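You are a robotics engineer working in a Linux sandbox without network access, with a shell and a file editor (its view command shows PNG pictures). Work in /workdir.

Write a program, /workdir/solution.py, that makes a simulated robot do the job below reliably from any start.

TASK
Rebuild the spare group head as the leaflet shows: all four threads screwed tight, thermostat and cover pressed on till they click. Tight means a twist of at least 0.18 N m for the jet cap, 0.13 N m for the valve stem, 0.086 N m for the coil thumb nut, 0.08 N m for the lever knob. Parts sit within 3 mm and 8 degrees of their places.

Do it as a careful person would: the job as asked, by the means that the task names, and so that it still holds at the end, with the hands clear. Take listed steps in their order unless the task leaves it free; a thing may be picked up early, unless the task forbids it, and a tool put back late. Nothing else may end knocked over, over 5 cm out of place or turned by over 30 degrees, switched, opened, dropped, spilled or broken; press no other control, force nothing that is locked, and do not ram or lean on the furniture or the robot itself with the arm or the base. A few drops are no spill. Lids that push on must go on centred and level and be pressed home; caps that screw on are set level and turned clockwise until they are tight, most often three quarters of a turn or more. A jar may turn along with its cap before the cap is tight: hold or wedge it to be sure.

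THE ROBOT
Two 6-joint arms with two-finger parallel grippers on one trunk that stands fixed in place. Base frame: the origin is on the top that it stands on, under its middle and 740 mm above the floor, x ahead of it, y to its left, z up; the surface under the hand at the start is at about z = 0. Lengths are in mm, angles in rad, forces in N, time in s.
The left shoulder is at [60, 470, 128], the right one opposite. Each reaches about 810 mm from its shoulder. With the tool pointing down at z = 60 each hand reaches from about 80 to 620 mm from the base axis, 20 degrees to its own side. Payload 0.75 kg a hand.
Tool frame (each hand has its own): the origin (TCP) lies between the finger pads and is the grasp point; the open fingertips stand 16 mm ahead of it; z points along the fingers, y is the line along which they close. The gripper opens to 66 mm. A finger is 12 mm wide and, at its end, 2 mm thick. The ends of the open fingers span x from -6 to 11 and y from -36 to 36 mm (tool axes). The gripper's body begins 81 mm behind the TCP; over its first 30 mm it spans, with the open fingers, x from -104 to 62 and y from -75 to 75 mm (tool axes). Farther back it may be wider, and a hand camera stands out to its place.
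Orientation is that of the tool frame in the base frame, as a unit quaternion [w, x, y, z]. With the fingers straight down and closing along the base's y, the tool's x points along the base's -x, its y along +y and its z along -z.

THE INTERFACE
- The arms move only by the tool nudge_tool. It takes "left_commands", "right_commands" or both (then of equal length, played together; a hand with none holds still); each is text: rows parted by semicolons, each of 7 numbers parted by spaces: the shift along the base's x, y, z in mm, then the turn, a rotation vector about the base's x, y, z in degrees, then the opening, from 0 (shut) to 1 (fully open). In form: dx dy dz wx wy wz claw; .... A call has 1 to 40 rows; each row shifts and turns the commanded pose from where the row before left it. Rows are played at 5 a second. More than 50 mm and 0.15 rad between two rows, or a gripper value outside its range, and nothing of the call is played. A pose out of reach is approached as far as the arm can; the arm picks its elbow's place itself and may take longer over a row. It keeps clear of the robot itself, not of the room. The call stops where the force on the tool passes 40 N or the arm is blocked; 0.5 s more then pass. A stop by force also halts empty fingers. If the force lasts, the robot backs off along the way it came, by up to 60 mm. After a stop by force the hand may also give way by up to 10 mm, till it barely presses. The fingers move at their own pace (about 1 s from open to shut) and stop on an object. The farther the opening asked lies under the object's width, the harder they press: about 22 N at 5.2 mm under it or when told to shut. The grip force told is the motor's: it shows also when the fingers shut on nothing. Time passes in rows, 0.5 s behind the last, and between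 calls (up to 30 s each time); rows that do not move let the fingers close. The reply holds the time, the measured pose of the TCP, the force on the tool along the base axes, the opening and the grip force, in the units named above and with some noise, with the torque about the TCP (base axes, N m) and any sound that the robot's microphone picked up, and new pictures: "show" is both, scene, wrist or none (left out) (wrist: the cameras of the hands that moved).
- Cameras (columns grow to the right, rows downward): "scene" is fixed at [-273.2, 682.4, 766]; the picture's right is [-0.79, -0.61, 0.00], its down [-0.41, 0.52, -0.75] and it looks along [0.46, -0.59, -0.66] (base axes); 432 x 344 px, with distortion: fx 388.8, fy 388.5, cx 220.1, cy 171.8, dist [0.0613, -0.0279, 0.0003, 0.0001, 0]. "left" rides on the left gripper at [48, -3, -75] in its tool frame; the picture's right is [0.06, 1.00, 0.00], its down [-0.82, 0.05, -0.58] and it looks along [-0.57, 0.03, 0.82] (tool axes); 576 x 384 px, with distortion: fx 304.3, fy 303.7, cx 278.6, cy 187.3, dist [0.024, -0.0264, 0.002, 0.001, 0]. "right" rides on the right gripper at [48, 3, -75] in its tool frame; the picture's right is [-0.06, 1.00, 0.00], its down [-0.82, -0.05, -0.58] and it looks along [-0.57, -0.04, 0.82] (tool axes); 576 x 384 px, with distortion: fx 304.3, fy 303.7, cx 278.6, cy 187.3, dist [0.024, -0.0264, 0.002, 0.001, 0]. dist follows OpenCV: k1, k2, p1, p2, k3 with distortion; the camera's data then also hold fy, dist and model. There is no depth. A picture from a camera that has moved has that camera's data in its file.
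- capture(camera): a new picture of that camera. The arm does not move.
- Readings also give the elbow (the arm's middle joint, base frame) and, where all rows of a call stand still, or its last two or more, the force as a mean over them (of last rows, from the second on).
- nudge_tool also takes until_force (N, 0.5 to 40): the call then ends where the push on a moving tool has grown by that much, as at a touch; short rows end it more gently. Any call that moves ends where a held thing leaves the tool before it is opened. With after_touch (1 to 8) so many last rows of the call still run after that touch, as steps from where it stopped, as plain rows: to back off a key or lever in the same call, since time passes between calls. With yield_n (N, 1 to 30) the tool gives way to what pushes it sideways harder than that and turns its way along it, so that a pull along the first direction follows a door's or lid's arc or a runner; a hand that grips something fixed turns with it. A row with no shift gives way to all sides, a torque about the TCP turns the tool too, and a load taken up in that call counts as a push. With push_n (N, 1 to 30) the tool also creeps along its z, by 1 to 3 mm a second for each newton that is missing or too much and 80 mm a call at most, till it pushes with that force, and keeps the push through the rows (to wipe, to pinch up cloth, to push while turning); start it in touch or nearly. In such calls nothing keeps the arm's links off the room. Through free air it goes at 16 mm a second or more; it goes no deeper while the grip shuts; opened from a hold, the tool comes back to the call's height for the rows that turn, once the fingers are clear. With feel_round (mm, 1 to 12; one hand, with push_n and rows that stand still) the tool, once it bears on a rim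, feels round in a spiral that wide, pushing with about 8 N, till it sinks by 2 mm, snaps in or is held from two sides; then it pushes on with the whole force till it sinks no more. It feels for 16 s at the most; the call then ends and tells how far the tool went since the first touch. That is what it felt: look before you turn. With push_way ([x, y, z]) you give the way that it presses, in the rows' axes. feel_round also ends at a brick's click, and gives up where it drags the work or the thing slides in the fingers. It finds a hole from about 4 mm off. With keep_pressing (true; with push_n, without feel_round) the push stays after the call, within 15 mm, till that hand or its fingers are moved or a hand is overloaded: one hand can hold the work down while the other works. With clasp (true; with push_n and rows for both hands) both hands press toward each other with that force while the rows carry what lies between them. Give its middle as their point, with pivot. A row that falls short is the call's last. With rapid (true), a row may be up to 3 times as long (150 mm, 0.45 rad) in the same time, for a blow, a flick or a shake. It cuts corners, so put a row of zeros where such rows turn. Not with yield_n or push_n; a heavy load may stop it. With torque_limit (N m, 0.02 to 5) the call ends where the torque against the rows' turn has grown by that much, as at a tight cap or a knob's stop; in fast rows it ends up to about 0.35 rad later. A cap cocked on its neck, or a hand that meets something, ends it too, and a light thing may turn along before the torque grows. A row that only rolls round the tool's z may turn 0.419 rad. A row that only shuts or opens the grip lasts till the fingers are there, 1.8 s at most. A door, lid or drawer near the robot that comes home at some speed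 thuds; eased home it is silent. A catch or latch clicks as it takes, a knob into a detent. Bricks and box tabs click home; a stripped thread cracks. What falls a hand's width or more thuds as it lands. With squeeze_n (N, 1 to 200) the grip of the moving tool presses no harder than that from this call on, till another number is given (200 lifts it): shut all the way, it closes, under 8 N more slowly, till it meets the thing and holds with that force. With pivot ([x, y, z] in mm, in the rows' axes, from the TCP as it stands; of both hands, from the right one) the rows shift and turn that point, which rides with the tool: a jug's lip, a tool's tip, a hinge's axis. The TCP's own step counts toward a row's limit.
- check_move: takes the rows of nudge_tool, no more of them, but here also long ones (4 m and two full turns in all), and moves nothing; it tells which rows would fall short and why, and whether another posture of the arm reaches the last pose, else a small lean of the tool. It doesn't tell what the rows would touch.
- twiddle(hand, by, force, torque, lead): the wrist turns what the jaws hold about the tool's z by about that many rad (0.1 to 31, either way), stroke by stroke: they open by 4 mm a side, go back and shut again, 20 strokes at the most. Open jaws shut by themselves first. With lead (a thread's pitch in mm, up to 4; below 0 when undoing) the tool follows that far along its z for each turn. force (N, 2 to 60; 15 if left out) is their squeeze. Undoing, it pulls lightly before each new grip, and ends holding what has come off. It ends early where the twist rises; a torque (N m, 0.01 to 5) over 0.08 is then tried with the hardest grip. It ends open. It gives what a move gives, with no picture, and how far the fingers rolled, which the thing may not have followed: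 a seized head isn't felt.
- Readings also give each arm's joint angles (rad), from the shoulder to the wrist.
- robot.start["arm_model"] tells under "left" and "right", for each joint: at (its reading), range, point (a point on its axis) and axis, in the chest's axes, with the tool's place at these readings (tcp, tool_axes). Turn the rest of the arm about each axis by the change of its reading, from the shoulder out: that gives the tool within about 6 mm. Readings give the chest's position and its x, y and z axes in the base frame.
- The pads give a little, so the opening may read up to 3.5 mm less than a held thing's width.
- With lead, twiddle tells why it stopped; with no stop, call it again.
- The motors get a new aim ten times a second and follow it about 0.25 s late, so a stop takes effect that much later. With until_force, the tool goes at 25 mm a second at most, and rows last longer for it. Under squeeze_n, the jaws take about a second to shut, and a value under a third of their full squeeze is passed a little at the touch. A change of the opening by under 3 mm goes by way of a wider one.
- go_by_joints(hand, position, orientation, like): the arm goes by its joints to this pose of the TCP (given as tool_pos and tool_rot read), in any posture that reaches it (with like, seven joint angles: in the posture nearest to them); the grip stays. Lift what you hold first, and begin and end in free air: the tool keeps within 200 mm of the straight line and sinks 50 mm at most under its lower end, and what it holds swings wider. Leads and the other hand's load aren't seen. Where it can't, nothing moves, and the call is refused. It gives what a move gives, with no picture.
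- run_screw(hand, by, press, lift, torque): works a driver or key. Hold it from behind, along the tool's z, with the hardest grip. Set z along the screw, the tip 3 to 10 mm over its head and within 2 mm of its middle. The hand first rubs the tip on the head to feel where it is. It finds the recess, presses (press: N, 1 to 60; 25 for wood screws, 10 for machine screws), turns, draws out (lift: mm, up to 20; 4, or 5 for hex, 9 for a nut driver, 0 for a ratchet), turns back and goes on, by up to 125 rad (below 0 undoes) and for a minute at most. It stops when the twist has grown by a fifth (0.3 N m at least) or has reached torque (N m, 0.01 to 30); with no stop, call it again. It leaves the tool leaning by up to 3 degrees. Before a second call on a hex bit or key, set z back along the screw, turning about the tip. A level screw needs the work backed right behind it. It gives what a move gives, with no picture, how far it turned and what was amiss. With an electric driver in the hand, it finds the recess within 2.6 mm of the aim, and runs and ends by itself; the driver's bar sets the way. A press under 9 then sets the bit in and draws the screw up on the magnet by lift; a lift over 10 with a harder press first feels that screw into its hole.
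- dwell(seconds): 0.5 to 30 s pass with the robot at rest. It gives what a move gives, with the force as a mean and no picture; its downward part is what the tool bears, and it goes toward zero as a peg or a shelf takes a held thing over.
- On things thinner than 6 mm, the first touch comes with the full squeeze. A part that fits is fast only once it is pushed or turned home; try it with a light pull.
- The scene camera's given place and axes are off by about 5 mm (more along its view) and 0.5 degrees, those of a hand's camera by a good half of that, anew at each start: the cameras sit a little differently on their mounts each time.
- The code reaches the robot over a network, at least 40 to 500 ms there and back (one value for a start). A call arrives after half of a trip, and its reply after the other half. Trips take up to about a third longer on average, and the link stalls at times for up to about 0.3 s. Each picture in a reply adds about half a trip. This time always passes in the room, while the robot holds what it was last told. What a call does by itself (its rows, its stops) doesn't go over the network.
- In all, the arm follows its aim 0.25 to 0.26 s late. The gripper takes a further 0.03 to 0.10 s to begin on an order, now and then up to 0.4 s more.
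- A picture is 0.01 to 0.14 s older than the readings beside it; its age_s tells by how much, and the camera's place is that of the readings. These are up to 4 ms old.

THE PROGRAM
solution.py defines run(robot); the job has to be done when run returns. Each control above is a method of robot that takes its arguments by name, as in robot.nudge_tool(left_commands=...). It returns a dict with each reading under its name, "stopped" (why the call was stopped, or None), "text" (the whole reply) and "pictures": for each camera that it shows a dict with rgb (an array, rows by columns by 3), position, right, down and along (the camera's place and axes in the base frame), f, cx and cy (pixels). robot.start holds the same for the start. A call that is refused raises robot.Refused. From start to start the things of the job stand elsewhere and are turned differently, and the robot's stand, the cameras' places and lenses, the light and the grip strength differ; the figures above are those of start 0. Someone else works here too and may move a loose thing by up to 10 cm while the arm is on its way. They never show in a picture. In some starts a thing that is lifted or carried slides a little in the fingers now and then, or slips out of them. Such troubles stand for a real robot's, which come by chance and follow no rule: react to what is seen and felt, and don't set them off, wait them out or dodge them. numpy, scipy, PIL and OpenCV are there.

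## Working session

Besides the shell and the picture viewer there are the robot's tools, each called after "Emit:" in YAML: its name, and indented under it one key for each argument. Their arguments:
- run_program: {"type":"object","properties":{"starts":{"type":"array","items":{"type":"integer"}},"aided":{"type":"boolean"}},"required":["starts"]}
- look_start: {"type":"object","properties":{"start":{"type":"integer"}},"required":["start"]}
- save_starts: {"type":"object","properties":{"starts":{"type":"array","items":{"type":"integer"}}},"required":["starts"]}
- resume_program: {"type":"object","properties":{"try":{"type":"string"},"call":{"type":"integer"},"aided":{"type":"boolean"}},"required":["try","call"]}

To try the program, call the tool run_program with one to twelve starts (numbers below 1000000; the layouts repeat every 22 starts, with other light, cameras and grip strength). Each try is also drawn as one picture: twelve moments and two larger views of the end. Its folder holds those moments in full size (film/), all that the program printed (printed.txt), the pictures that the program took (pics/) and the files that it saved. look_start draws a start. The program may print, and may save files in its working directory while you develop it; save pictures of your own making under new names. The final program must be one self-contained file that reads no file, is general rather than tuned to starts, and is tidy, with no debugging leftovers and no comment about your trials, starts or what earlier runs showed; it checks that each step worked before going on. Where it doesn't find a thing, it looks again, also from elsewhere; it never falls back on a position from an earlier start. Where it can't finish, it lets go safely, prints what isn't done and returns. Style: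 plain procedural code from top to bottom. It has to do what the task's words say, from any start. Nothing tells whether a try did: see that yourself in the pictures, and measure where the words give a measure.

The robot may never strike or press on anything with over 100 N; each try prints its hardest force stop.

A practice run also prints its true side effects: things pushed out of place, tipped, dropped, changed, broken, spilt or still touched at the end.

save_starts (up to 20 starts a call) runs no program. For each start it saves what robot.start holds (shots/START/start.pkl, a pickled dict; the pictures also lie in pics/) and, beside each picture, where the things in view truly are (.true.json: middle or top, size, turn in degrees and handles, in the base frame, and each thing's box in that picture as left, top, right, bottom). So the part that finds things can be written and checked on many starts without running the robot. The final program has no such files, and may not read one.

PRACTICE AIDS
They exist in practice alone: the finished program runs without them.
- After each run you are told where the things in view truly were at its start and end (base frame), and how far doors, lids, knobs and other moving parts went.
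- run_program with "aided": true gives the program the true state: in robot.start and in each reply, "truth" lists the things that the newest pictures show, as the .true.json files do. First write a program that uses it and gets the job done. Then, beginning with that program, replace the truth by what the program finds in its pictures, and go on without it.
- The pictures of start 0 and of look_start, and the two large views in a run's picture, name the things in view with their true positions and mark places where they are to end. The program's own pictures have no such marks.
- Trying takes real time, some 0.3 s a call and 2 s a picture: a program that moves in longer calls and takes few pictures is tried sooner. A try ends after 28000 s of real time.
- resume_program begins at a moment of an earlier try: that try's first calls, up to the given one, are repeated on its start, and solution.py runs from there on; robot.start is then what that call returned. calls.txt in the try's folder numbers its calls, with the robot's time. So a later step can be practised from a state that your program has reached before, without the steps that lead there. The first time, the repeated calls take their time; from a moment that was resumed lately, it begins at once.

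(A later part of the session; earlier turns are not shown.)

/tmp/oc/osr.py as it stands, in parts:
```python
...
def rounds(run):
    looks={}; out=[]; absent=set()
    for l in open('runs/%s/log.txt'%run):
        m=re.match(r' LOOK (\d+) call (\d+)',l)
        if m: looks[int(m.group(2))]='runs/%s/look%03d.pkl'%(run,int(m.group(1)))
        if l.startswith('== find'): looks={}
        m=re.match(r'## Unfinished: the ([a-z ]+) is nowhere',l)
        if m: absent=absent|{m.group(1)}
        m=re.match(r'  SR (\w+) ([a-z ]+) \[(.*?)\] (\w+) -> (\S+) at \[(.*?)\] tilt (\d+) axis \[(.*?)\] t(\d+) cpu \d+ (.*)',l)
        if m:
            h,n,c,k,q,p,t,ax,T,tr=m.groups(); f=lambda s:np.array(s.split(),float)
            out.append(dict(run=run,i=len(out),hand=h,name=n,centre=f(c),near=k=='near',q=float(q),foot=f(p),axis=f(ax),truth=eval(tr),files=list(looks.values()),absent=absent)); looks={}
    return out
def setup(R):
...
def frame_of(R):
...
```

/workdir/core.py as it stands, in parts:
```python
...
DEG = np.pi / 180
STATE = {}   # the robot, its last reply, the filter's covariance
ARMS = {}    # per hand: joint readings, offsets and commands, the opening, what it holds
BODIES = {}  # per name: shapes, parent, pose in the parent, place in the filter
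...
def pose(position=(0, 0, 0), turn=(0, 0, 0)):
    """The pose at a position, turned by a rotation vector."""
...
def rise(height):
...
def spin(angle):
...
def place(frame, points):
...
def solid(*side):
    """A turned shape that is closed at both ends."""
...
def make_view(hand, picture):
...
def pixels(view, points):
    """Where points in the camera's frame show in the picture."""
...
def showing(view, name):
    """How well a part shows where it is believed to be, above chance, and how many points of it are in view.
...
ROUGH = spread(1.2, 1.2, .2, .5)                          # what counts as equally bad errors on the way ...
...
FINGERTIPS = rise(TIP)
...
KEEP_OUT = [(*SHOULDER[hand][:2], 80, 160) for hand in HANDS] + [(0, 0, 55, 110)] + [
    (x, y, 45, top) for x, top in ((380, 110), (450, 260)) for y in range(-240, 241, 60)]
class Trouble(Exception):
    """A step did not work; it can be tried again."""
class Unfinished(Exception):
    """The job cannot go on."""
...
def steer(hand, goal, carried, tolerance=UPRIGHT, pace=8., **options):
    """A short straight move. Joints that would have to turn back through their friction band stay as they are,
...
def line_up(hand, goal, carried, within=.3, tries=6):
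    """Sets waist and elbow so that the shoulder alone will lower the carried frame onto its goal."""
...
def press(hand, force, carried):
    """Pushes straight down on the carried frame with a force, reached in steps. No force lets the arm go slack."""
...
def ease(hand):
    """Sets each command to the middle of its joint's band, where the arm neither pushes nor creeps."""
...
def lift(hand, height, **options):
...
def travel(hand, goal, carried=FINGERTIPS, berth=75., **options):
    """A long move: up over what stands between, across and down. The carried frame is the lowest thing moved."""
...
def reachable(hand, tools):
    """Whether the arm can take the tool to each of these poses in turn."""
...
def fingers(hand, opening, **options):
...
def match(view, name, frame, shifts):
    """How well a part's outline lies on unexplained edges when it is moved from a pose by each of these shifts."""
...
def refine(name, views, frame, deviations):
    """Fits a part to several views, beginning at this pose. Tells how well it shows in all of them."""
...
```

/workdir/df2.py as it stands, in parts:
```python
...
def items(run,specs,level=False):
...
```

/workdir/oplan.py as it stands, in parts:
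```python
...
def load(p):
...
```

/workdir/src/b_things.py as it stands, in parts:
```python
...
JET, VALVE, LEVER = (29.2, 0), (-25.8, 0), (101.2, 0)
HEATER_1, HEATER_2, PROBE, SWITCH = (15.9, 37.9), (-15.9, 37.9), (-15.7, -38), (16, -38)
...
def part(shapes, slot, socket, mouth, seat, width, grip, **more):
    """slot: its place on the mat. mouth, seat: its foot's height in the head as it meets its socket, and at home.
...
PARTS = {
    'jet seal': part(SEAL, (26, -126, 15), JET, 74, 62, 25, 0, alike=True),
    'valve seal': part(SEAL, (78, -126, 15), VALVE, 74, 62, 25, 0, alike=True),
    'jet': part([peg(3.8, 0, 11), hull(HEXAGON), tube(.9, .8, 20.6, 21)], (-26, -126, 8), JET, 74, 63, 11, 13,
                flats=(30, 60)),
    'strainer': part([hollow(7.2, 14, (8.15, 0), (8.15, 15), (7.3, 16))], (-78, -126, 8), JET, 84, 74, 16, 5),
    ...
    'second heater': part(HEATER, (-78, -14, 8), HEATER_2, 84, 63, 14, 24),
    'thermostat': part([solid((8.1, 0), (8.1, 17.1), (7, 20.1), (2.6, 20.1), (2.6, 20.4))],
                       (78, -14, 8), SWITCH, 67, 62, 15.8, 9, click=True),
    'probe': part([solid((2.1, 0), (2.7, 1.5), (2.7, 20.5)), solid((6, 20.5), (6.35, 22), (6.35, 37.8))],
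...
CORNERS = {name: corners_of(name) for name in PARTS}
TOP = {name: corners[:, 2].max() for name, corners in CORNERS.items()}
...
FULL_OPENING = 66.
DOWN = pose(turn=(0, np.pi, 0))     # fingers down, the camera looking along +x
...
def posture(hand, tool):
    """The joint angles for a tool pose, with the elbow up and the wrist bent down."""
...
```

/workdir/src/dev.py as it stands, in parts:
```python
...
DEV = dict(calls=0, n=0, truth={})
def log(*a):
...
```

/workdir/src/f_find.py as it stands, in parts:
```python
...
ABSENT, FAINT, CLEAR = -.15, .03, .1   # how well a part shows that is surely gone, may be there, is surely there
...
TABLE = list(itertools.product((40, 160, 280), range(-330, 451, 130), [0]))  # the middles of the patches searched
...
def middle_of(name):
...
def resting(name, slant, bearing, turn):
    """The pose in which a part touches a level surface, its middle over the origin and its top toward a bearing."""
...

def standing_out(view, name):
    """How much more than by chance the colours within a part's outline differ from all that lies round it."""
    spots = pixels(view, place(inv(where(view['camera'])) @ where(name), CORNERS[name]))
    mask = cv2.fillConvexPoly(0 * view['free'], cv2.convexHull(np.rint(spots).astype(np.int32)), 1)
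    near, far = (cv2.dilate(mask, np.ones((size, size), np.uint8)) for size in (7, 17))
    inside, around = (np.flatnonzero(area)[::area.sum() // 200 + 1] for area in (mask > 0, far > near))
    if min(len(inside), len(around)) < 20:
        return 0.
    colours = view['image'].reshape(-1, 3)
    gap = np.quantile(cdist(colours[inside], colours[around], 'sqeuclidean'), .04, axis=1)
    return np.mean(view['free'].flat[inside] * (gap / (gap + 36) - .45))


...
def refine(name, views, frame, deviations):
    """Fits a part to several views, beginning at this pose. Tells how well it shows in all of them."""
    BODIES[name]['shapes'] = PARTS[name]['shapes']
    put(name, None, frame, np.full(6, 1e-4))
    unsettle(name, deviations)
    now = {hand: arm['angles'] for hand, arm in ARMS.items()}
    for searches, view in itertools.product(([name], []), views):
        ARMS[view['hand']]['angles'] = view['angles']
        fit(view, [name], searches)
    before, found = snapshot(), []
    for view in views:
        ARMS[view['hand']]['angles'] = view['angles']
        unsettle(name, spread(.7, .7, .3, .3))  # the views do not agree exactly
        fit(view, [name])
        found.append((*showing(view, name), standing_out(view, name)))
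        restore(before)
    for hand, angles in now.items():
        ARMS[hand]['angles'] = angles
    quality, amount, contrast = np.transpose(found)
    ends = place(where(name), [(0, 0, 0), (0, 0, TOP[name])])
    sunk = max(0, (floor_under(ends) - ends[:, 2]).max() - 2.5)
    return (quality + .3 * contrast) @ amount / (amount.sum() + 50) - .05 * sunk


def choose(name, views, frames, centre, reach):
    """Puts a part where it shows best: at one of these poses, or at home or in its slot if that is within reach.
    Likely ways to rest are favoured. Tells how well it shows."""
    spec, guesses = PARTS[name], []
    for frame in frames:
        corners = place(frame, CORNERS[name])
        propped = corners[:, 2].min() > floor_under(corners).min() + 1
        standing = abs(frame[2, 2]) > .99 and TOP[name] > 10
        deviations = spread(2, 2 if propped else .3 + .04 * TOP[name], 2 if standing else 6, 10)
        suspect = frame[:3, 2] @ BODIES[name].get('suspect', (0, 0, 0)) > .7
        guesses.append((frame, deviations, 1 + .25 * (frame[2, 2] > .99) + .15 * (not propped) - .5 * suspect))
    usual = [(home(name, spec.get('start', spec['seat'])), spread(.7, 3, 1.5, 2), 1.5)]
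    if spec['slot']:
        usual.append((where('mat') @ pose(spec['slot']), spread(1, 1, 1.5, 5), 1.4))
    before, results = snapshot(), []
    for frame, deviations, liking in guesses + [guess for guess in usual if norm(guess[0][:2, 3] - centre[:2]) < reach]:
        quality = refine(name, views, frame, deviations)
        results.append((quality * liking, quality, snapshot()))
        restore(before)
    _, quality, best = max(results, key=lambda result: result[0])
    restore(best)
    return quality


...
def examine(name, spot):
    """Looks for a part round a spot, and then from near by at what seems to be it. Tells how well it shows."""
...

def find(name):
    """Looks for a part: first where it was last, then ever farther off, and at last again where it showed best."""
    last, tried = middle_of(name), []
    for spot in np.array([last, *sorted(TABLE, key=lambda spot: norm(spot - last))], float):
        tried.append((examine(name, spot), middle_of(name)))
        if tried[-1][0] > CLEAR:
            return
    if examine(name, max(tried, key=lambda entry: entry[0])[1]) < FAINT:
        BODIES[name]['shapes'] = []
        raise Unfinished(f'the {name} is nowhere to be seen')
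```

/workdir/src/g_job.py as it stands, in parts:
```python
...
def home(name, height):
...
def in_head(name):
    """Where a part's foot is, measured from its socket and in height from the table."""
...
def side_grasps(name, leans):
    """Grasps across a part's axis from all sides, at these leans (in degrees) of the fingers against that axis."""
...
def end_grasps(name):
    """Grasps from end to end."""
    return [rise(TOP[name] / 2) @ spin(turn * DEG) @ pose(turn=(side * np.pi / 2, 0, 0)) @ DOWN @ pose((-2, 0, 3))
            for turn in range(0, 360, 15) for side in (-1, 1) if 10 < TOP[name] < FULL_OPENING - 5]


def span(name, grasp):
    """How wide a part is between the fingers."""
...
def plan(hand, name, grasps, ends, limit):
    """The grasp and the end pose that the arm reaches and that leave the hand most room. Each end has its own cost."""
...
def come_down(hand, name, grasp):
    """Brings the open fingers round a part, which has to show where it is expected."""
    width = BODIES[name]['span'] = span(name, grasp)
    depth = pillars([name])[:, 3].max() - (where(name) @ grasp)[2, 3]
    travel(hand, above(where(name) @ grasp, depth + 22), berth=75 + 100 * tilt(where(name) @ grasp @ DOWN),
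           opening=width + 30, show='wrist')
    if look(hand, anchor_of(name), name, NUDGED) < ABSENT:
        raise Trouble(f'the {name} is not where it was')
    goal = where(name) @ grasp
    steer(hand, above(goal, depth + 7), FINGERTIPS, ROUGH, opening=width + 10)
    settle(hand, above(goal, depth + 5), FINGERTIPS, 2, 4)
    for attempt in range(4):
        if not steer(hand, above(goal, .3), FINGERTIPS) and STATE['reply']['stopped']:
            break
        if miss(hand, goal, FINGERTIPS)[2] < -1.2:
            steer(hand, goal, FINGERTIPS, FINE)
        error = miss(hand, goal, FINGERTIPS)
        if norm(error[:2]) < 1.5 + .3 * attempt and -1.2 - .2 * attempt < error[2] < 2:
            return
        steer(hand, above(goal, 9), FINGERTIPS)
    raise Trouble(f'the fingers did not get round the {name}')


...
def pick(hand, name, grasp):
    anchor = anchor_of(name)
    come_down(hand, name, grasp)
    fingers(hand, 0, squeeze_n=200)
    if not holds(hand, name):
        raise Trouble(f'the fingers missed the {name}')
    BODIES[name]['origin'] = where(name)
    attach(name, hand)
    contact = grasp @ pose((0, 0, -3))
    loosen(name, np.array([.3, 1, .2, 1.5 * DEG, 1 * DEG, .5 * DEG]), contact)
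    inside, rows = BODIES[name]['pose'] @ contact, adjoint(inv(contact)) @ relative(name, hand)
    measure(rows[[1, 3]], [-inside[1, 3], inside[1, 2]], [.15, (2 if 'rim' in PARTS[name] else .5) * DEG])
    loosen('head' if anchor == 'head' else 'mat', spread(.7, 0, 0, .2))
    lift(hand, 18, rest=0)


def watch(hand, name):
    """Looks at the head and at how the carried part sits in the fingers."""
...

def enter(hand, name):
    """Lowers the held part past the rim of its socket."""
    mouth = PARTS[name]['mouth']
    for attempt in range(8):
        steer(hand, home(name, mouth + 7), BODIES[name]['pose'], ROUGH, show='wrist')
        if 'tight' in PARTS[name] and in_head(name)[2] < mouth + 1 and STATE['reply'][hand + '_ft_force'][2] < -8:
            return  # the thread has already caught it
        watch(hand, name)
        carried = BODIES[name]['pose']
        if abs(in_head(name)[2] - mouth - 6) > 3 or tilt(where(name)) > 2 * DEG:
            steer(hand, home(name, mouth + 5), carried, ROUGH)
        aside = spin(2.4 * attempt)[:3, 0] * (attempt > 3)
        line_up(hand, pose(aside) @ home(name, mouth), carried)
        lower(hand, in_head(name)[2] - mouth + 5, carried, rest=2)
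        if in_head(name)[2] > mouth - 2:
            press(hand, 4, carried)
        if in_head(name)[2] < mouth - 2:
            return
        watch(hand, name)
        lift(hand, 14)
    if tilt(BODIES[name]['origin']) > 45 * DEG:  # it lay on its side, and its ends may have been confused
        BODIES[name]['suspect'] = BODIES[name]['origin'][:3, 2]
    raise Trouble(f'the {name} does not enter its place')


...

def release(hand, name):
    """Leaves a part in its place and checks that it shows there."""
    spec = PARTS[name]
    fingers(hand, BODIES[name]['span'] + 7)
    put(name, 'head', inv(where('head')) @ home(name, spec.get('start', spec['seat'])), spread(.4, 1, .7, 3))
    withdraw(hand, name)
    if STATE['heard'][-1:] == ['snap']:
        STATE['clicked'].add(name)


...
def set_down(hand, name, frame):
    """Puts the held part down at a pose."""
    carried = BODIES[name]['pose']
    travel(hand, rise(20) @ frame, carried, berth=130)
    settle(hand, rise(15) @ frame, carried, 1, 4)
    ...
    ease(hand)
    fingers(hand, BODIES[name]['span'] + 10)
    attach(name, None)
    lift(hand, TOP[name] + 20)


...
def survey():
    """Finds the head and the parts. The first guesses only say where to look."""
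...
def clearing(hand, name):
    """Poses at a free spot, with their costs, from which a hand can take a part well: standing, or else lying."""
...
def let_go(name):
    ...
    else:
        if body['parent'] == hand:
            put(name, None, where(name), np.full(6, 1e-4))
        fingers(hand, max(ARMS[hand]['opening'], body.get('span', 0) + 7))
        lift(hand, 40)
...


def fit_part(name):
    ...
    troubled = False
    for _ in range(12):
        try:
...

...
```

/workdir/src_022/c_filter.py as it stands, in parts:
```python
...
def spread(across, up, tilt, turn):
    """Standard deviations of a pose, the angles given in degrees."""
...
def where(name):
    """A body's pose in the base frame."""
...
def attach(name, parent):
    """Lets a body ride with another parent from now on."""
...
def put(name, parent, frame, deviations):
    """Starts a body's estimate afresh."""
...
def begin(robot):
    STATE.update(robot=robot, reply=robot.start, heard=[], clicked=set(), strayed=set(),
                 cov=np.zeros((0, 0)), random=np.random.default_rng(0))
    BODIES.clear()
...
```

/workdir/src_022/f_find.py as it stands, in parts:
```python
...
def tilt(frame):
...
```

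```bash
cd /workdir && cp -r src src_024 && python3 - <<'E'
import re
def sub(f,a,b):
    s=open('src/'+f).read(); assert s.count(a)==1,(f,a,s.count(a)); open('src/'+f,'w').write(s.replace(a,b))
sub('b_things.py',"""    'thermostat': part([solid((8.1, 0), (8.1, 17.1), (7, 20.1), (2.6, 20.1), (2.6, 20.4))],
                       (78, -14, 8), SWITCH, 67, 62, 15.8, 9, click=True),""",
"""    'thermostat': part([solid((7.2, 0), (8, 1.5), (8, 5)), solid((8, 5), (8, 18.5), (7.2, 20), (2.6, 20), (2.6, 20.3))],
                       (78, -14, 8), SWITCH, 67, 62, 15.8, 9, click=True, green=5),""")
sub('b_things.py',"""    height to come in at), waist (width and grip of a second hold), hand and driver (who places and turns it).\"\"\"""",
"""    height to come in at), waist (width and grip of a second hold), green (from this height up), hand and driver
    (who places and who turns it).\"\"\"""")
sub('f_find.py','''def standing_out(view, name):
    """How much more than by chance the colours within a part's outline differ from all that lies round it."""
    spots = pixels(view, place(inv(where(view['camera'])) @ where(name), CORNERS[name]))
    mask = cv2.fillConvexPoly(0 * view['free'], cv2.convexHull(np.rint(spots).astype(np.int32)), 1)
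''','''def covered(view, name, points):
    """The pixels that these points of a part span."""
    spots = pixels(view, place(inv(where(view['camera'])) @ where(name), points))
    return cv2.fillConvexPoly(0 * view['free'], cv2.convexHull(np.rint(spots).astype(np.int32)), 1)


def green_on_top(view, name):
    """How much more green a part shows toward its top than toward its foot, from -1 to 1."""
    if 'green' not in PARTS[name]:
        return 0.
    red, green, blue = view['rgb'].transpose(2, 0, 1).astype(float)
    tinted, corners = green > 1.15 * np.maximum(red, blue) + 3, CORNERS[name]
    upper, lower = (covered(view, name, corners[side * (corners[:, 2] - PARTS[name]['green']) >= 0]) for side in (1, -1))
    top, foot = (tinted[area].sum() / (area.sum() + 10) for area in (upper > lower, lower > upper))
    return top - foot


def standing_out(view, name):
    """How much more than by chance the colours within a part's outline differ from all that lies round it."""
    mask = covered(view, name, CORNERS[name])
''')
sub('f_find.py',"found.append((*showing(view, name), standing_out(view, name)))","found.append((*showing(view, name), standing_out(view, name) + green_on_top(view, name)))")
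sub('f_find.py',"""    return (quality + .3 * contrast) @ amount / (amount.sum() + 50) - .05 * sunk
""","""    cluttered = any(norm(ends.mean(0)[:2] - (x, y)) < radius + 15 for x, y, radius, _ in KEEP_OUT)
    return (quality + .3 * contrast) @ amount / (amount.sum() + 50) / (1 + cluttered) - .05 * sunk
""")
sub('f_find.py',"""        suspect = frame[:3, 2] @ BODIES[name].get('suspect', (0, 0, 0)) > .7
        guesses.append((frame, deviations, 1 + .25 * (frame[2, 2] > .99) + .15 * (not propped) - .5 * suspect))
""","""        reversed_ = frame[:3, 2] @ BODIES[name].get('facing', (0, 0, 0)) < -.7
        guesses.append((frame, deviations, (1 + .25 * (frame[2, 2] > .99) + .15 * (not propped)) / (1 + reversed_)))
""".replace('reversed_','contrary'))
s=open('src/f_find.py').read(); i=s.index('def find(name):')
open('src/f_find.py','w').write(s[:i]+'''def find(name):
    """Looks for a part where it was last and then ever farther off. With no clear sight of it, the best one counts."""
    last, tried = middle_of(name), []
    for spot in np.array([last, *sorted(TABLE, key=lambda spot: norm(spot - last))], float):
        tried.append((examine(name, spot), where(name)))
        if tried[-1][0] > CLEAR:
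            return
    quality, frame = max(tried, key=lambda entry: entry[0])
    STATE['doubtful finds'] += 1
    if quality < FAINT or STATE['doubtful finds'] > 3:
        BODIES[name]['shapes'] = []
        raise Unfinished(f'the {name} is nowhere to be seen')
    BODIES[name]['shapes'] = PARTS[name]['shapes']
    put(name, None, frame, spread(1, 1, 1.5, 1.5))


''')
sub('c_filter.py',"""    STATE.update(robot=robot, reply=robot.start, heard=[], clicked=set(), strayed=set(),
""","""    STATE.update(robot=robot, reply=robot.start, heard=[], clicked=set(), strayed=set(), guesses=0,
""")
s=open('src/f_find.py').read(); open('src/f_find.py','w').write(s.replace("STATE['doubtful finds']","STATE['guesses']"))
sub('g_job.py',"if 10 < TOP[name] < FULL_OPENING - 5]","if 10 < TOP[name] < FULL_OPENING - 15]")
sub('g_job.py',"-1.2 - .2 * attempt < error[2]","-1.2 - .7 * attempt < error[2]")
sub('g_job.py',"""    BODIES[name]['origin'] = where(name)
""","""    BODIES[name].update(origin=where(name), found=anchor == name, facing=np.zeros(3))
""")
s=open('src/g_job.py').read(); i=s.index('def enter(hand'); j=s.index('def release(')
open('src/g_job.py','w').write(s[:i]+'''def pass_rim(hand, name, attempt):
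    """Lowers the held part onto the rim of its socket. Tells whether it went past."""
    mouth = PARTS[name]['mouth']
    steer(hand, home(name, mouth + 7), BODIES[name]['pose'], ROUGH, show='wrist')
    if 'tight' in PARTS[name] and in_head(name)[2] < mouth + 1 and STATE['reply'][hand + '_ft_force'][2] < -8:
        return True  # the thread has already caught it
    watch(hand, name)
    carried = BODIES[name]['pose']
    if abs(in_head(name)[2] - mouth - 6) > 3 or tilt(where(name)) > 2 * DEG:
        steer(hand, home(name, mouth + 5), carried, ROUGH)
    aside = spin(2.4 * attempt)[:3, 0] * (attempt > 3)
    line_up(hand, pose(aside) @ home(name, mouth), carried)
    lower(hand, in_head(name)[2] - mouth + 5, carried, rest=2)
    if in_head(name)[2] > mouth - 2:
        press(hand, 4, carried)
    return in_head(name)[2] < mouth - 2


def enter(hand, name):
    """Lowers the held part to its seat, or to the start of its thread. Tells whether it got there."""
    spec = PARTS[name]
    bottom = spec.get('start', spec['seat'])
    for attempt in range(8):
        if pass_rim(hand, name, attempt):
            steer(hand, home(name, bottom - 1.5), BODIES[name]['pose'], pace=5, touch=True)
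            if in_head(name)[2] < bottom + 4 or spec.get('click'):
                return True
        watch(hand, name)
        lift(hand, 14 + max(0, spec['mouth'] - in_head(name)[2]))
    return False


def click(hand, name):
    """Presses the held part ever harder until it is heard to click."""
    for force in (8, 12, 16, 20, 24):
        if STATE['heard'][-1:] != ['snap']:
            press(hand, force, BODIES[name]['pose'])
    return 'snap' in STATE['heard']


def insert(hand, name):
    spec, body = PARTS[name], BODIES[name]
    leaning = tilt(body['pose'] @ DOWN)
    if spec['socket'] == LEVER and where(name)[1, 3] > where('head')[1, 3]:  # round the open jacket, not over it
        beside = home(name, 150)
        beside[:2, 3] = where('head')[:2, 3] + (105, -45)
        travel(hand, beside, body['pose'])
    travel(hand, home(name, max(spec['mouth'] + 20, spec.get('over', 0))), body['pose'],
           berth=spec.get('rim', 0) + 75 + 100 * leaning, show='wrist')
    if watch(hand, name) < ABSENT - .1:
        raise Trouble(f'the {name} does not show in the fingers as it should')
    STATE['heard'] = []
    if not enter(hand, name) or spec.get('click') and leaning < 30 * DEG and not click(hand, name):
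        body['upside down'] = body['found']  # one that had to be looked for may have been taken by the wrong end
        raise Trouble(f'the {name} does not go home')
    ease(hand)


'''+s[j:])
sub('g_job.py','''    carried = BODIES[name]['pose']
    travel(hand, rise(20) @ frame, carried, berth=130)
''','''    body = BODIES[name]
    carried, lowest = body['pose'], rise(TOP[name] * (min(where(name)[2, 2], frame[2, 2]) < -.5))
    travel(hand, rise(20) @ frame @ lowest, carried @ lowest, berth=130)
''')
sub('g_job.py','''    fingers(hand, BODIES[name]['span'] + 10)
    attach(name, None)
''','''    fingers(hand, body['span'] + 10)
    attach(name, None)
    body['facing'] = frame[:3, 2] * (-1 if body.pop('upside down', False) else 1)
''')
sub('g_job.py','''        if body['parent'] == hand:
            put(name, None, where(name), np.full(6, 1e-4))
''','''        if body['parent'] == hand:  # it fell a little way back along its path
            back = body['origin'][:3, 3] - where(name)[:3, 3]
            put(name, None, pose(back * min(1, 70 / norm(back))) @ where(name), np.full(6, 1e-4))
''')
sub('g_job.py',"for _ in range(12):","for _ in range(20):")
E
grep -n "upside\|found'" src/*.py; ./mk.sh <<'E'
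def script(robot):
    begin(robot); survey(); real=robot.check_move; R=[]
    class P:
        def __getattr__(s,a): return getattr(robot,a)
        def check_move(s,**k):
            r=real(**k); R.append(r['text']); return r
    STATE['robot']=P(); DEV['part']='jet cap'
    name='jet cap'
    for spot,b in(((50,360),139),((30,375),90),((60,380),0)):
        put(name,None,pose((*spot,8))@resting(name,np.pi/2,b*DEG,0),np.full(6,1e-4)); R.clear()
        g,e=plan('left',name,side_grasps(name,range(-165,166,15))+end_grasps(name),clearing('left',name),2000)
        log('PLAN',spot,g is not None,len(R))
        for t in R[:3]+R[-3:]: log('   ',t.replace('\n',' / ')[:420])
    for r in(80,95,110,125,140):
      for lean in(0,20,40):
        for yaw in (0,90,180):
          res=[]
          for z in(20,85):
            t=pose((60,470-r,z))@spin(-np.pi/2)@pose(turn=(0,lean*DEG,0))@spin(yaw*DEG)@DOWN@inv(FINGERTIPS); R.clear(); res.append(reachable('left',[rise(100)@pose((60,-80,0))@t,t])); q=posture('left',t)
            if R and not res[-1]: res.append(R[-1].replace('\n',' / ')[:90])
          log('MAP',r,lean,yaw,q,res)
E
```

```text
src/dev.py:72:        pickle.dump(dict(view={a: view[a] for a in ('rgb', 'f', 'fy', 'cx', 'cy', 'dist', 'hand')}, seen={a: view['seen'][a].astype(np.float32) for a in ('spots', 'found')} if 'seen' in view else None, names=names, q=q, part=DEV.get('part'), opening=ARMS[hand]['opening'], poses={m: where(m) for m in BODIES}, parents={m: b['parent'] for m, b in BODIES.items()}, call=DEV['calls']), f)
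src/g_job.py:206:        body['upside down'] = body['found']  # one that had to be looked for may have been taken by the wrong end
src/g_job.py:239:    body['facing'] = frame[:3, 2] * (-1 if body.pop('upside down', False) else 1)
1715 core.py
```

Emit:
run_program:
  starts: [66]
  aided: true

```text
start 66: the program ran to its end; ended at 65 s after 324 calls; force stops 0; side effects: none; picture: runs/025_start66/film.png
truly, at the start (base frame, mm): spare group head middle [143.0, 5.0, 50.0], turned -90.0 degrees; red seal middle [12.0, 239.0, 17.0], turned -90.0 degrees; red seal middle [12.0, 187.0, 17.0], turned -90.0 degrees; brass jet middle [12.0, 291.0, 19.0], turned -90.0 degrees; mesh strainer middle [12.0, 343.0, 16.0], turned -90.0 degrees; valve plunger middle [68.0, 291.0, 25.0], turned -90.0 degrees; valve spring middle [68.0, 239.0, 15.0], turned -90.0 degrees; heater cartridge middle [124.0, 343.0, 27.0], turned -90.0 degrees; heater cartridge middle [124.0, 291.0, 27.0], turned -90.0 degrees; temperature probe middle [124.0, 239.0, 28.0], turned -90.0 degrees; solenoid coil middle [190.0, 333.0, 24.0], turned -90.0 degrees; thick washer middle [190.0, 270.0, 17.0], turned -90.0 degrees; chrome jacket middle [220.0, -245.0, 48.0], turned -90.0 degrees; jet cap middle [68.0, 343.0, 23.0], turned -90.0 degrees; valve stem middle [68.0, 187.0, 38.0], turned -90.0 degrees; safety thermostat middle [124.0, 187.0, 18.0], turned -90.0 degrees
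truly, at the end (base frame, mm): spare group head middle [143.0, 5.0, 50.0], turned -90.0 degrees; red seal middle [12.0, 239.0, 17.0], turned -90.0 degrees; red seal middle [12.0, 187.0, 17.0], turned -90.0 degrees; brass jet middle [12.0, 291.0, 19.0], turned -90.0 degrees; mesh strainer middle [12.0, 343.0, 16.0], turned -90.0 degrees; valve plunger middle [68.0, 291.0, 25.0], turned -90.0 degrees; valve spring middle [68.0, 239.0, 15.0], turned -90.0 degrees; heater cartridge middle [124.0, 343.0, 27.0], turned -90.0 degrees; heater cartridge middle [124.0, 291.0, 27.0], turned -90.0 degrees; temperature probe middle [124.0, 239.0, 28.0], turned -90.0 degrees; solenoid coil middle [190.0, 333.0, 24.0], turned -90.0 degrees; thick washer middle [190.0, 270.0, 17.0], turned -90.0 degrees; chrome jacket middle [220.0, -245.0, 48.0], turned -90.0 degrees; jet cap middle [68.0, 343.0, 23.0], turned -90.0 degrees; valve stem middle [68.0, 187.0, 38.0], turned -90.0 degrees; safety thermostat middle [124.0, 187.0, 18.0], turned -90.0 degrees
```

```bash
cd /workdir; grep -A6 "^PLAN" runs/025_start66/log.txt | cut -c1-330; grep ^MAP runs/025_start66/log.txt | sed -E 's/ +/ /g' | cut -c1-170 | awk 'NR%1==0' | head -46
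```

```text
PLAN (50, 360) False 92
    left hand would fall short: row 2, 3, 4, 5 (row 2: the arm would meet the robot's body; short by 28.0 mm and 0.052 rad; another posture of the arm reaches the last pose)
    left hand would fall short: row 2, 3, 4, 5 (row 2: the arm would meet the robot's body; short by 28.0 mm and 0.052 rad; another posture of the arm reaches the last pose)
    left hand would fall short: row 2, 3, 4, 5 (row 2: the arm would meet the robot's body; short by 26.0 mm and 0.07 rad; another posture of the arm reaches the last pose)
    left hand would fall short: row 3, 4, 5, 6, 7, 8, 9, 10, 11, 12, 13 (row 3: the arm would meet the robot's body; short by 26.0 mm and 0.122 rad; another posture of the arm reaches the last pose)
    left hand would fall short: row 3, 4, 5, 6, 7, 8, 9, 10, 11, 12, 13 (row 3: the arm would meet the robot's body; short by 26.0 mm and 0.122 rad; another posture of the arm reaches the last pose)
    left hand would fall short: row 2, 3, 4, 5, 6, 7, 8 (row 2: the arm would meet the robot's body; short by 21.0 mm and 0.105 rad; another posture of the arm reaches the last pose)
--
PLAN (30, 375) False 75
    left hand would fall short: row 2, 3, 4, 5 (row 2: the arm would meet the robot's body; short by 19.0 mm and 0.052 rad; another posture of the arm reaches the last pose)
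    left hand would fall short: row 2, 3, 4, 5 (row 2: the arm would meet the robot's body; short by 19.0 mm and 0.052 rad; another posture of the arm reaches the last pose)
    left hand would fall short: row 2, 3, 4, 5 (row 2: the arm would meet the robot's body; short by 19.0 mm and 0.07 rad; another posture of the arm reaches the last pose)
    left hand would fall short: row 3, 4, 5, 6, 7, 8, 9, 10, 11, 12, 13 (row 3: the arm would meet the robot's body; short by 18.0 mm and 0.14 rad; another posture of the arm reaches the last pose)
    left hand would fall short: row 3, 4, 5, 6, 7, 8, 9, 10, 11, 12, 13 (row 3: the arm would meet the robot's body; short by 18.0 mm and 0.14 rad; another posture of the arm reaches the last pose)
    left hand would fall short: row 3, 4, 5, 6, 7, 8, 9, 10, 11, 12, 13 (row 3: the arm would meet the robot's body; short by 18.0 mm and 0.14 rad; another posture of the arm reaches the last pose)
--
PLAN (60, 380) False 48
    left hand would fall short: row 5, 6, 7, 8, 9, 10, 11, 12, 13, 14, 15, 16, 17, 18, 19, 20, 21, 22, 23, 24, 25, 26, 27 (row 5: the arm would meet the robot's body; short by 27.0 mm and 0.314 rad; another posture of the arm reaches the last pose)
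    left hand would fall short: row 2, 3, 4, 5 (row 2: the arm would meet the robot's body; short by 31.0 mm and 0.07 rad; another posture of the arm reaches the last pose)
    left hand would fall short: row 5, 6, 7, 8, 9, 10, 11, 12, 13, 14, 15, 16, 17, 18, 19, 20, 21, 22, 23, 24, 25, 26, 27 (row 5: the arm would meet the robot's body; short by 27.0 mm and 0.314 rad; another posture of the arm reaches the last pose)
    left hand would fall short: row 5, 6, 7, 8, 9, 10, 11, 12, 13 (row 5: the arm would meet the robot's body; short by 34.0 mm and 0.367 rad; another posture of the arm reaches the last pose)
    left hand would fall short: row 2, 3, 4, 5 (row 2: the arm would meet the robot's body; short by 33.0 mm and 0.07 rad; another posture of the arm reaches the last pose)
    left hand would fall short: row 5, 6, 7, 8, 9, 10, 11, 12, 13 (row 5: the arm would meet the robot's body; short by 34.0 mm and 0.367 rad; another posture of the arm reaches the last pose)
MAP 80 0 0 [ 1.57 -0.98 2.7 0. 1.43 -0. ] [False, "left hand would fall short: row 3 (row 3: the arm would meet the robot's body; short by 75", False, "left hand would fa
MAP 80 0 90 [ 1.57 -0.98 2.7 -0. 1.43 1.57] [False, "left hand would fall short: row 4 (row 4: the arm would meet the robot's body; short by 92", False, "left hand would 
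MAP 80 0 180 [ 1.57 -0.98 2.7 -0. 1.43 3.14] [False, "left hand would fall short: row 6 (row 6: the arm would meet the robot's body; short by 72", False, 'left hand would
MAP 80 20 0 [ 1.57 -0.6 2.59 0. 1.5 0. ] [False, "left hand would fall short: row 2 (row 2: the arm would meet the robot's body; short by 69", False, "left hand would fal
MAP 80 20 90 [ 1.57 -0.6 2.59 -0. 1.5 1.57] [False, "left hand would fall short: row 4 (row 4: the arm would meet the robot's body; short by 80", False, "left hand would 
MAP 80 20 180 [ 1.57 -0.6 2.59 -0. 1.5 3.14] [False, "left hand would fall short: row 6 (row 6: the arm would meet the robot's body; short by 60", False, 'left hand would
MAP 80 40 0 [ 1.57 -0.26 2.48 0. 1.61 0. ] [False, "left hand would fall short: row 2 (row 2: the arm would meet the robot's body; short by 68", False, "left hand would f
MAP 80 40 90 [ 1.57 -0.26 2.48 0. 1.61 1.57] [False, "left hand would fall short: row 4 (row 4: the arm would meet the robot's body; short by 70", False, "left hand would
MAP 80 40 180 [ 1.57 -0.26 2.48 -0. 1.61 3.14] [False, "left hand would fall short: row 6 (row 6: the arm would meet the robot's body; short by 59", False, 'left hand wou
MAP 95 0 0 [ 1.57 -0.9 2.67 0. 1.37 0. ] [False, "left hand would fall short: row 3 (row 3: the arm would meet the robot's body; short by 57", False, "left hand would fal
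MAP 95 0 90 [ 1.57 -0.9 2.67 -0. 1.37 1.57] [False, "left hand would fall short: row 4 (row 4: the arm would meet the robot's body; short by 76", False, "left hand would 
MAP 95 0 180 [ 1.57 -0.9 2.67 -0. 1.37 3.14] [False, "left hand would fall short: row 6 (row 6: the arm would meet the robot's body; short by 54", False, 'left hand would
MAP 95 20 0 [ 1.57 -0.54 2.55 0. 1.48 0. ] [False, "left hand would fall short: row 2 (row 2: the arm would meet the robot's body; short by 44", False, "left hand would f
MAP 95 20 90 [ 1.57 -0.54 2.55 -0. 1.48 1.57] [False, "left hand would fall short: row 4 (row 4: the arm would meet the robot's body; short by 67", False, "left hand woul
MAP 95 20 180 [ 1.57 -0.54 2.55 -0. 1.48 3.14] [False, "left hand would fall short: row 6 (row 6: the arm would meet the robot's body; short by 35", False, 'left hand wou
MAP 95 40 0 [ 1.57 -0.21 2.44 -0. 1.61 0. ] [False, "left hand would fall short: row 2 (row 2: the arm would meet the robot's body; short by 45", False, "left hand would 
MAP 95 40 90 [ 1.57 -0.21 2.44 0. 1.61 1.57] [False, "left hand would fall short: row 4 (row 4: the arm would meet the robot's body; short by 56", True]
MAP 95 40 180 [ 1.57 -0.21 2.44 -0. 1.61 3.14] [False, 'left hand would fall short: row 6 (row 6: joint 6 at its end (1 is at the shoulder); short', False, 'left hand wou
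MAP 110 0 0 [ 1.57 -0.83 2.65 -0. 1.32 0. ] [False, "left hand would fall short: row 3 (row 3: the arm would meet the robot's body; short by 37", False, "left hand would 
MAP 110 0 90 [ 1.57 -0.83 2.65 -0. 1.32 1.57] [False, "left hand would fall short: row 4 (row 4: the arm would meet the robot's body; short by 65", False, "left hand woul
MAP 110 0 180 [ 1.57 -0.83 2.65 -0. 1.32 3.14] [False, "left hand would fall short: row 6 (row 6: the arm would meet the robot's body; short by 37", False, 'left hand wou
MAP 110 20 0 [ 1.57 -0.48 2.51 0. 1.46 0. ] [False, "left hand would fall short: row 2 (row 2: the arm would meet the robot's body; short by 19", False, "left hand would 
MAP 110 20 90 [ 1.57 -0.48 2.51 -0. 1.46 1.57] [False, "left hand would fall short: row 4 (row 4: the arm would meet the robot's body; short by 52", True]
MAP 110 20 180 [ 1.57 -0.48 2.51 -0. 1.46 3.14] [False, 'left hand would fall short: row 6 (row 6: joint 6 at its end (1 is at the shoulder); short', False, 'left hand wo
MAP 110 40 0 [ 1.57 -0.16 2.39 0. 1.61 -0. ] [False, "left hand would fall short: row 2 (row 2: the arm would meet the robot's body; short by 17", False, "left hand would
MAP 110 40 90 [ 1.57 -0.16 2.39 0. 1.61 1.57] [False, "left hand would fall short: row 4 (row 4: the arm would meet the robot's body; short by 36", True]
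MAP 110 40 180 [ 1.57 -0.16 2.39 -0. 1.61 3.14] [False, 'left hand would fall short: row 6 (row 6: joint 6 at its end (1 is at the shoulder); short', False, 'left hand wo
MAP 125 0 0 [ 1.57 -0.76 2.62 -0. 1.28 0. ] [False, "left hand would fall short: row 3 (row 3: the arm would meet the robot's body; short by 19", True]
MAP 125 0 90 [ 1.57 -0.76 2.62 -0. 1.28 1.57] [False, "left hand would fall short: row 4 (row 4: the arm would meet the robot's body; short by 52", False, "left hand woul
MAP 125 0 180 [ 1.57 -0.76 2.62 -0. 1.28 3.14] [False, "left hand would fall short: row 6 (row 6: the arm would meet the robot's body; short by 21", False, 'left hand wou
MAP 125 20 0 [ 1.57 -0.42 2.47 0. 1.44 0. ] [True, True]
MAP 125 20 90 [ 1.57 -0.42 2.47 -0. 1.44 1.57] [False, "left hand would fall short: row 4 (row 4: the arm would meet the robot's body; short by 33", True]
MAP 125 20 180 [ 1.57 -0.42 2.47 -0. 1.44 3.14] [False, 'left hand would fall short: row 6 (row 6: joint 6 at its end (1 is at the shoulder); short', False, 'left hand wo
MAP 125 40 0 [ 1.57 -0.11 2.34 0. 1.62 -0. ] [True, True]
MAP 125 40 90 [ 1.57 -0.11 2.34 0. 1.62 1.57] [False, "left hand would fall short: row 4 (row 4: the arm would meet the robot's body; short by 16", True]
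MAP 125 40 180 [ 1.57 -0.11 2.34 -0. 1.62 3.14] [False, 'left hand would fall short: row 6 (row 6: joint 6 at its end (1 is at the shoulder); short', False, 'left hand wo
MAP 140 0 0 [ 1.57 -0.69 2.59 0. 1.24 0. ] [True, True]
MAP 140 0 90 [ 1.57 -0.69 2.59 -0. 1.24 1.57] [False, "left hand would fall short: row 4 (row 4: the arm would meet the robot's body; short by 37", False, "left hand woul
MAP 140 0 180 [ 1.57 -0.69 2.59 -0. 1.24 3.14] [False, 'left hand would fall short: row 6 (row 6: joint 6 at its end (1 is at the shoulder); short', False, 'left hand wou
MAP 140 20 0 [ 1.57 -0.36 2.42 -0. 1.43 0. ] [True, True]
MAP 140 20 90 [ 1.57 -0.36 2.42 -0. 1.43 1.57] [False, "left hand would fall short: row 4 (row 4: the arm would meet the robot's body; short by 12", True]
MAP 140 20 180 [ 1.57 -0.36 2.42 -0. 1.43 3.14] [False, 'left hand would fall short: row 6 (row 6: joint 6 at its end (1 is at the shoulder); short', False, 'left hand wo
MAP 140 40 0 [ 1.57 -0.07 2.28 -0. 1.62 -0. ] [True, True]
MAP 140 40 90 [ 1.57 -0.07 2.28 0. 1.62 1.57] [True, True]
MAP 140 40 180 [ 1.57 -0.07 2.28 -0. 1.62 3.14] [False, 'left hand would fall short: row 6 (row 6: joint 6 at its end (1 is at the shoulder); short', False, 'left hand wo
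```

```bash
cd /workdir && export OPENBLAS_NUM_THREADS=1 && cat > oflip.py <<'E'
import osr; from osr import *
for a in sys.argv[1:]:
    run,name,i=a.split(':'); Rs=[r for r in rounds(run) if r['name'].split()[-1]==name]; k=[j for j,r in enumerate(Rs) if r['near']][int(i)]; R=Rs[k]; n=R['name']
    V=setup(dict(R,files=Rs[k-1]['files']+R['files'])); f=frame_of(R); out=[]
    for g in (f,f@pose((0,0,TOP[n]),(np.pi,0,0))):
        q=refine(n,V,g,spread(2,1,2,10)); out.append('%.2f/%.0f'%(q,tilt(where(n))/DEG))
    print(a,R['truth'][0][2],out)
E
python3 oflip.py 024_start62:thermostat:0 024_start68:thermostat:0 024_start59:strainer:0 024_start59:strainer:1 024_start60:strainer:0 024_start66:strainer:0 024_start60:cap:0 024_start66:cap:0; for r in runs/023*; do python3 dv.py ${r#runs/} | grep -E "strainer|thermostat" | grep -oE "near [-0-9.]+ \S+ T\S+" | sed "s/^/${r#runs/} /" | head -3; done
```

```text
024_start62:thermostat:0 180 ['0.18/1', '0.31/178']
024_start68:thermostat:0 0 ['0.57/1', '0.17/177']
024_start59:strainer:0 180 ['0.23/0', '0.27/179']
024_start59:strainer:1 180 ['0.31/2', '0.35/178']
024_start60:strainer:0 0 ['0.31/0', '0.28/179']
024_start66:strainer:0 0 ['0.30/1', '0.21/178']
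024_start60:cap:0 0 ['0.40/1', '0.26/178']
024_start66:cap:0 89 ['0.37/90', '0.34/90']
023_start44 near 0.28 [119,188,8]/0 T[122,190,18]/0
023_start48 near 0.22 [52,248,7]/1 T[52,250,16]/0
023_start50 near 0.25 [99,93,63]/1 T[108,93,72]/0
023_start54 near 0.21 [14,317,22]/179 T[18,317,16]/0
023_start54 near 0.02 [52,320,15]/91 T[58,312,16]/89
023_start54 near 0.00 [152,-23,63]/2 T[58,312,16]/89
```

```bash
cd /workdir && grep -H "is not where it was\|does not show in the fingers\|missed the\|lost the" runs/018*/log.txt runs/02[2-4]*/log.txt | sed 's/runs.//; s/.log.txt:## Trouble://' | cut -c1-100; echo; grep -h "locate" runs/024*/log.txt | awk '{print $2,$3,$4}' | sort | uniq -c
```

```text
018_start2 the thumb nut is not where it was  call 361 t765
018_start4 the fingers missed the jet  call 72 t179
018_start8 the fingers missed the jet  call 100 t210
022_start12 the plunger does not show in the fingers as it should  call 153 t296
022_start13 the jacket is not where it was  call 508 t968
022_start15 the thermostat is not where it was  call 281 t490
022_start16 the jet cap is not where it was  call 72 t166
022_start17 the cover is not where it was  call 556 t1010
022_start18 the plunger does not show in the fingers as it should  call 215 t447
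022_start18 the plunger does not show in the fingers as it should  call 235 t531
022_start5 the second heater is not where it was  call 359 t1060
022_start5 the second heater is not where it was  call 368 t1114
022_start5 the second heater is not where it was  call 469 t1702
022_start8 the fingers missed the jet cap  call 120 t261
022_start8 the fingers missed the jet cap  call 133 t326
023_start45 the coil is not where it was  call 97 t520
023_start54 the strainer is not where it was  call 206 t1699
023_start55 the spring is not where it was  call 247 t1441

     12 left head True
     12 left mat True
     12 right cover True
     12 right head True
     12 right jacket True
```

```bash
cd /workdir && export OPENBLAS_NUM_THREADS=1 && cat > obeneath.py <<'E'
import osr,collections; from osr import *
S=collections.defaultdict(list); names=list(PARTS)
for d in sorted(glob.glob('runs/022*')+glob.glob('runs/02[34]*')):
    L=open(d+'/log.txt').read().split('\n')
    for i,l in enumerate(L):
        m=re.match(r'== insert (\w+) ([a-z ]+?)  call',l)
        if not m or m.group(2) not in('valve stem','jet cap','thumb nut','strainer','spring'): continue
        n=m.group(2); b=names[names.index(n)-1]; k=[x for x in L[i+1:i+6] if x.startswith(' LOOK')]
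        if not k or any(x.startswith(('==','##')) for x in L[i+1:L.index(k[0],i)]): continue
        f='%s/look%03d.pkl'%(d,int(k[0].split()[1])); D=pickle.load(open(f,'rb')); h=D['view']['hand']
        V=setup(dict(files=[f],absent=set(),name=b,hand=h,centre=np.zeros(3))); ARMS[h]['opening']=D['opening']; v=make_view(h,D['view'])
        there=D['parents'][b]=='head'; BODIES[b]['shapes']=PARTS[b]['shapes']
        if not there: BODIES[b]['pose']=home(b,PARTS[b]['seat'])
        q,a=showing(v,b); S[b,there].append((round(q,2),int(a)))
for k,v in sorted(S.items()): print(k,' '.join('%.2f'%x[0] for x in sorted(v)),'amount',np.median([x[1] for x in v]))
E
python3 obeneath.py
```

```text
('jet', False) -0.29 -0.27 amount 66.5
('jet', True) -0.09 -0.08 -0.07 -0.03 -0.03 -0.02 -0.01 -0.00 0.02 0.04 0.08 0.08 0.12 0.20 0.21 0.25 0.27 amount 29.0
('plunger', True) -0.19 -0.16 0.03 0.03 0.09 0.09 0.10 0.11 0.12 0.13 0.14 0.15 0.15 0.16 0.18 0.22 0.22 amount 65.0
('spring', False) -0.23 -0.23 -0.23 -0.21 -0.20 -0.05 amount 11.5
('spring', True) -0.08 -0.05 -0.05 -0.04 -0.03 -0.01 -0.01 -0.01 0.00 0.00 0.03 0.07 amount 9.0
('strainer', False) -0.04 0.00 amount 8.5
('strainer', True) 0.00 0.00 0.00 0.00 0.00 0.00 0.00 0.00 0.00 0.00 0.01 0.15 amount 0.0
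('washer', False) -0.51 -0.35 amount 72.5
('washer', True) 0.10 0.12 0.12 0.15 0.16 0.18 0.18 0.21 0.23 0.28 amount 59.5
```

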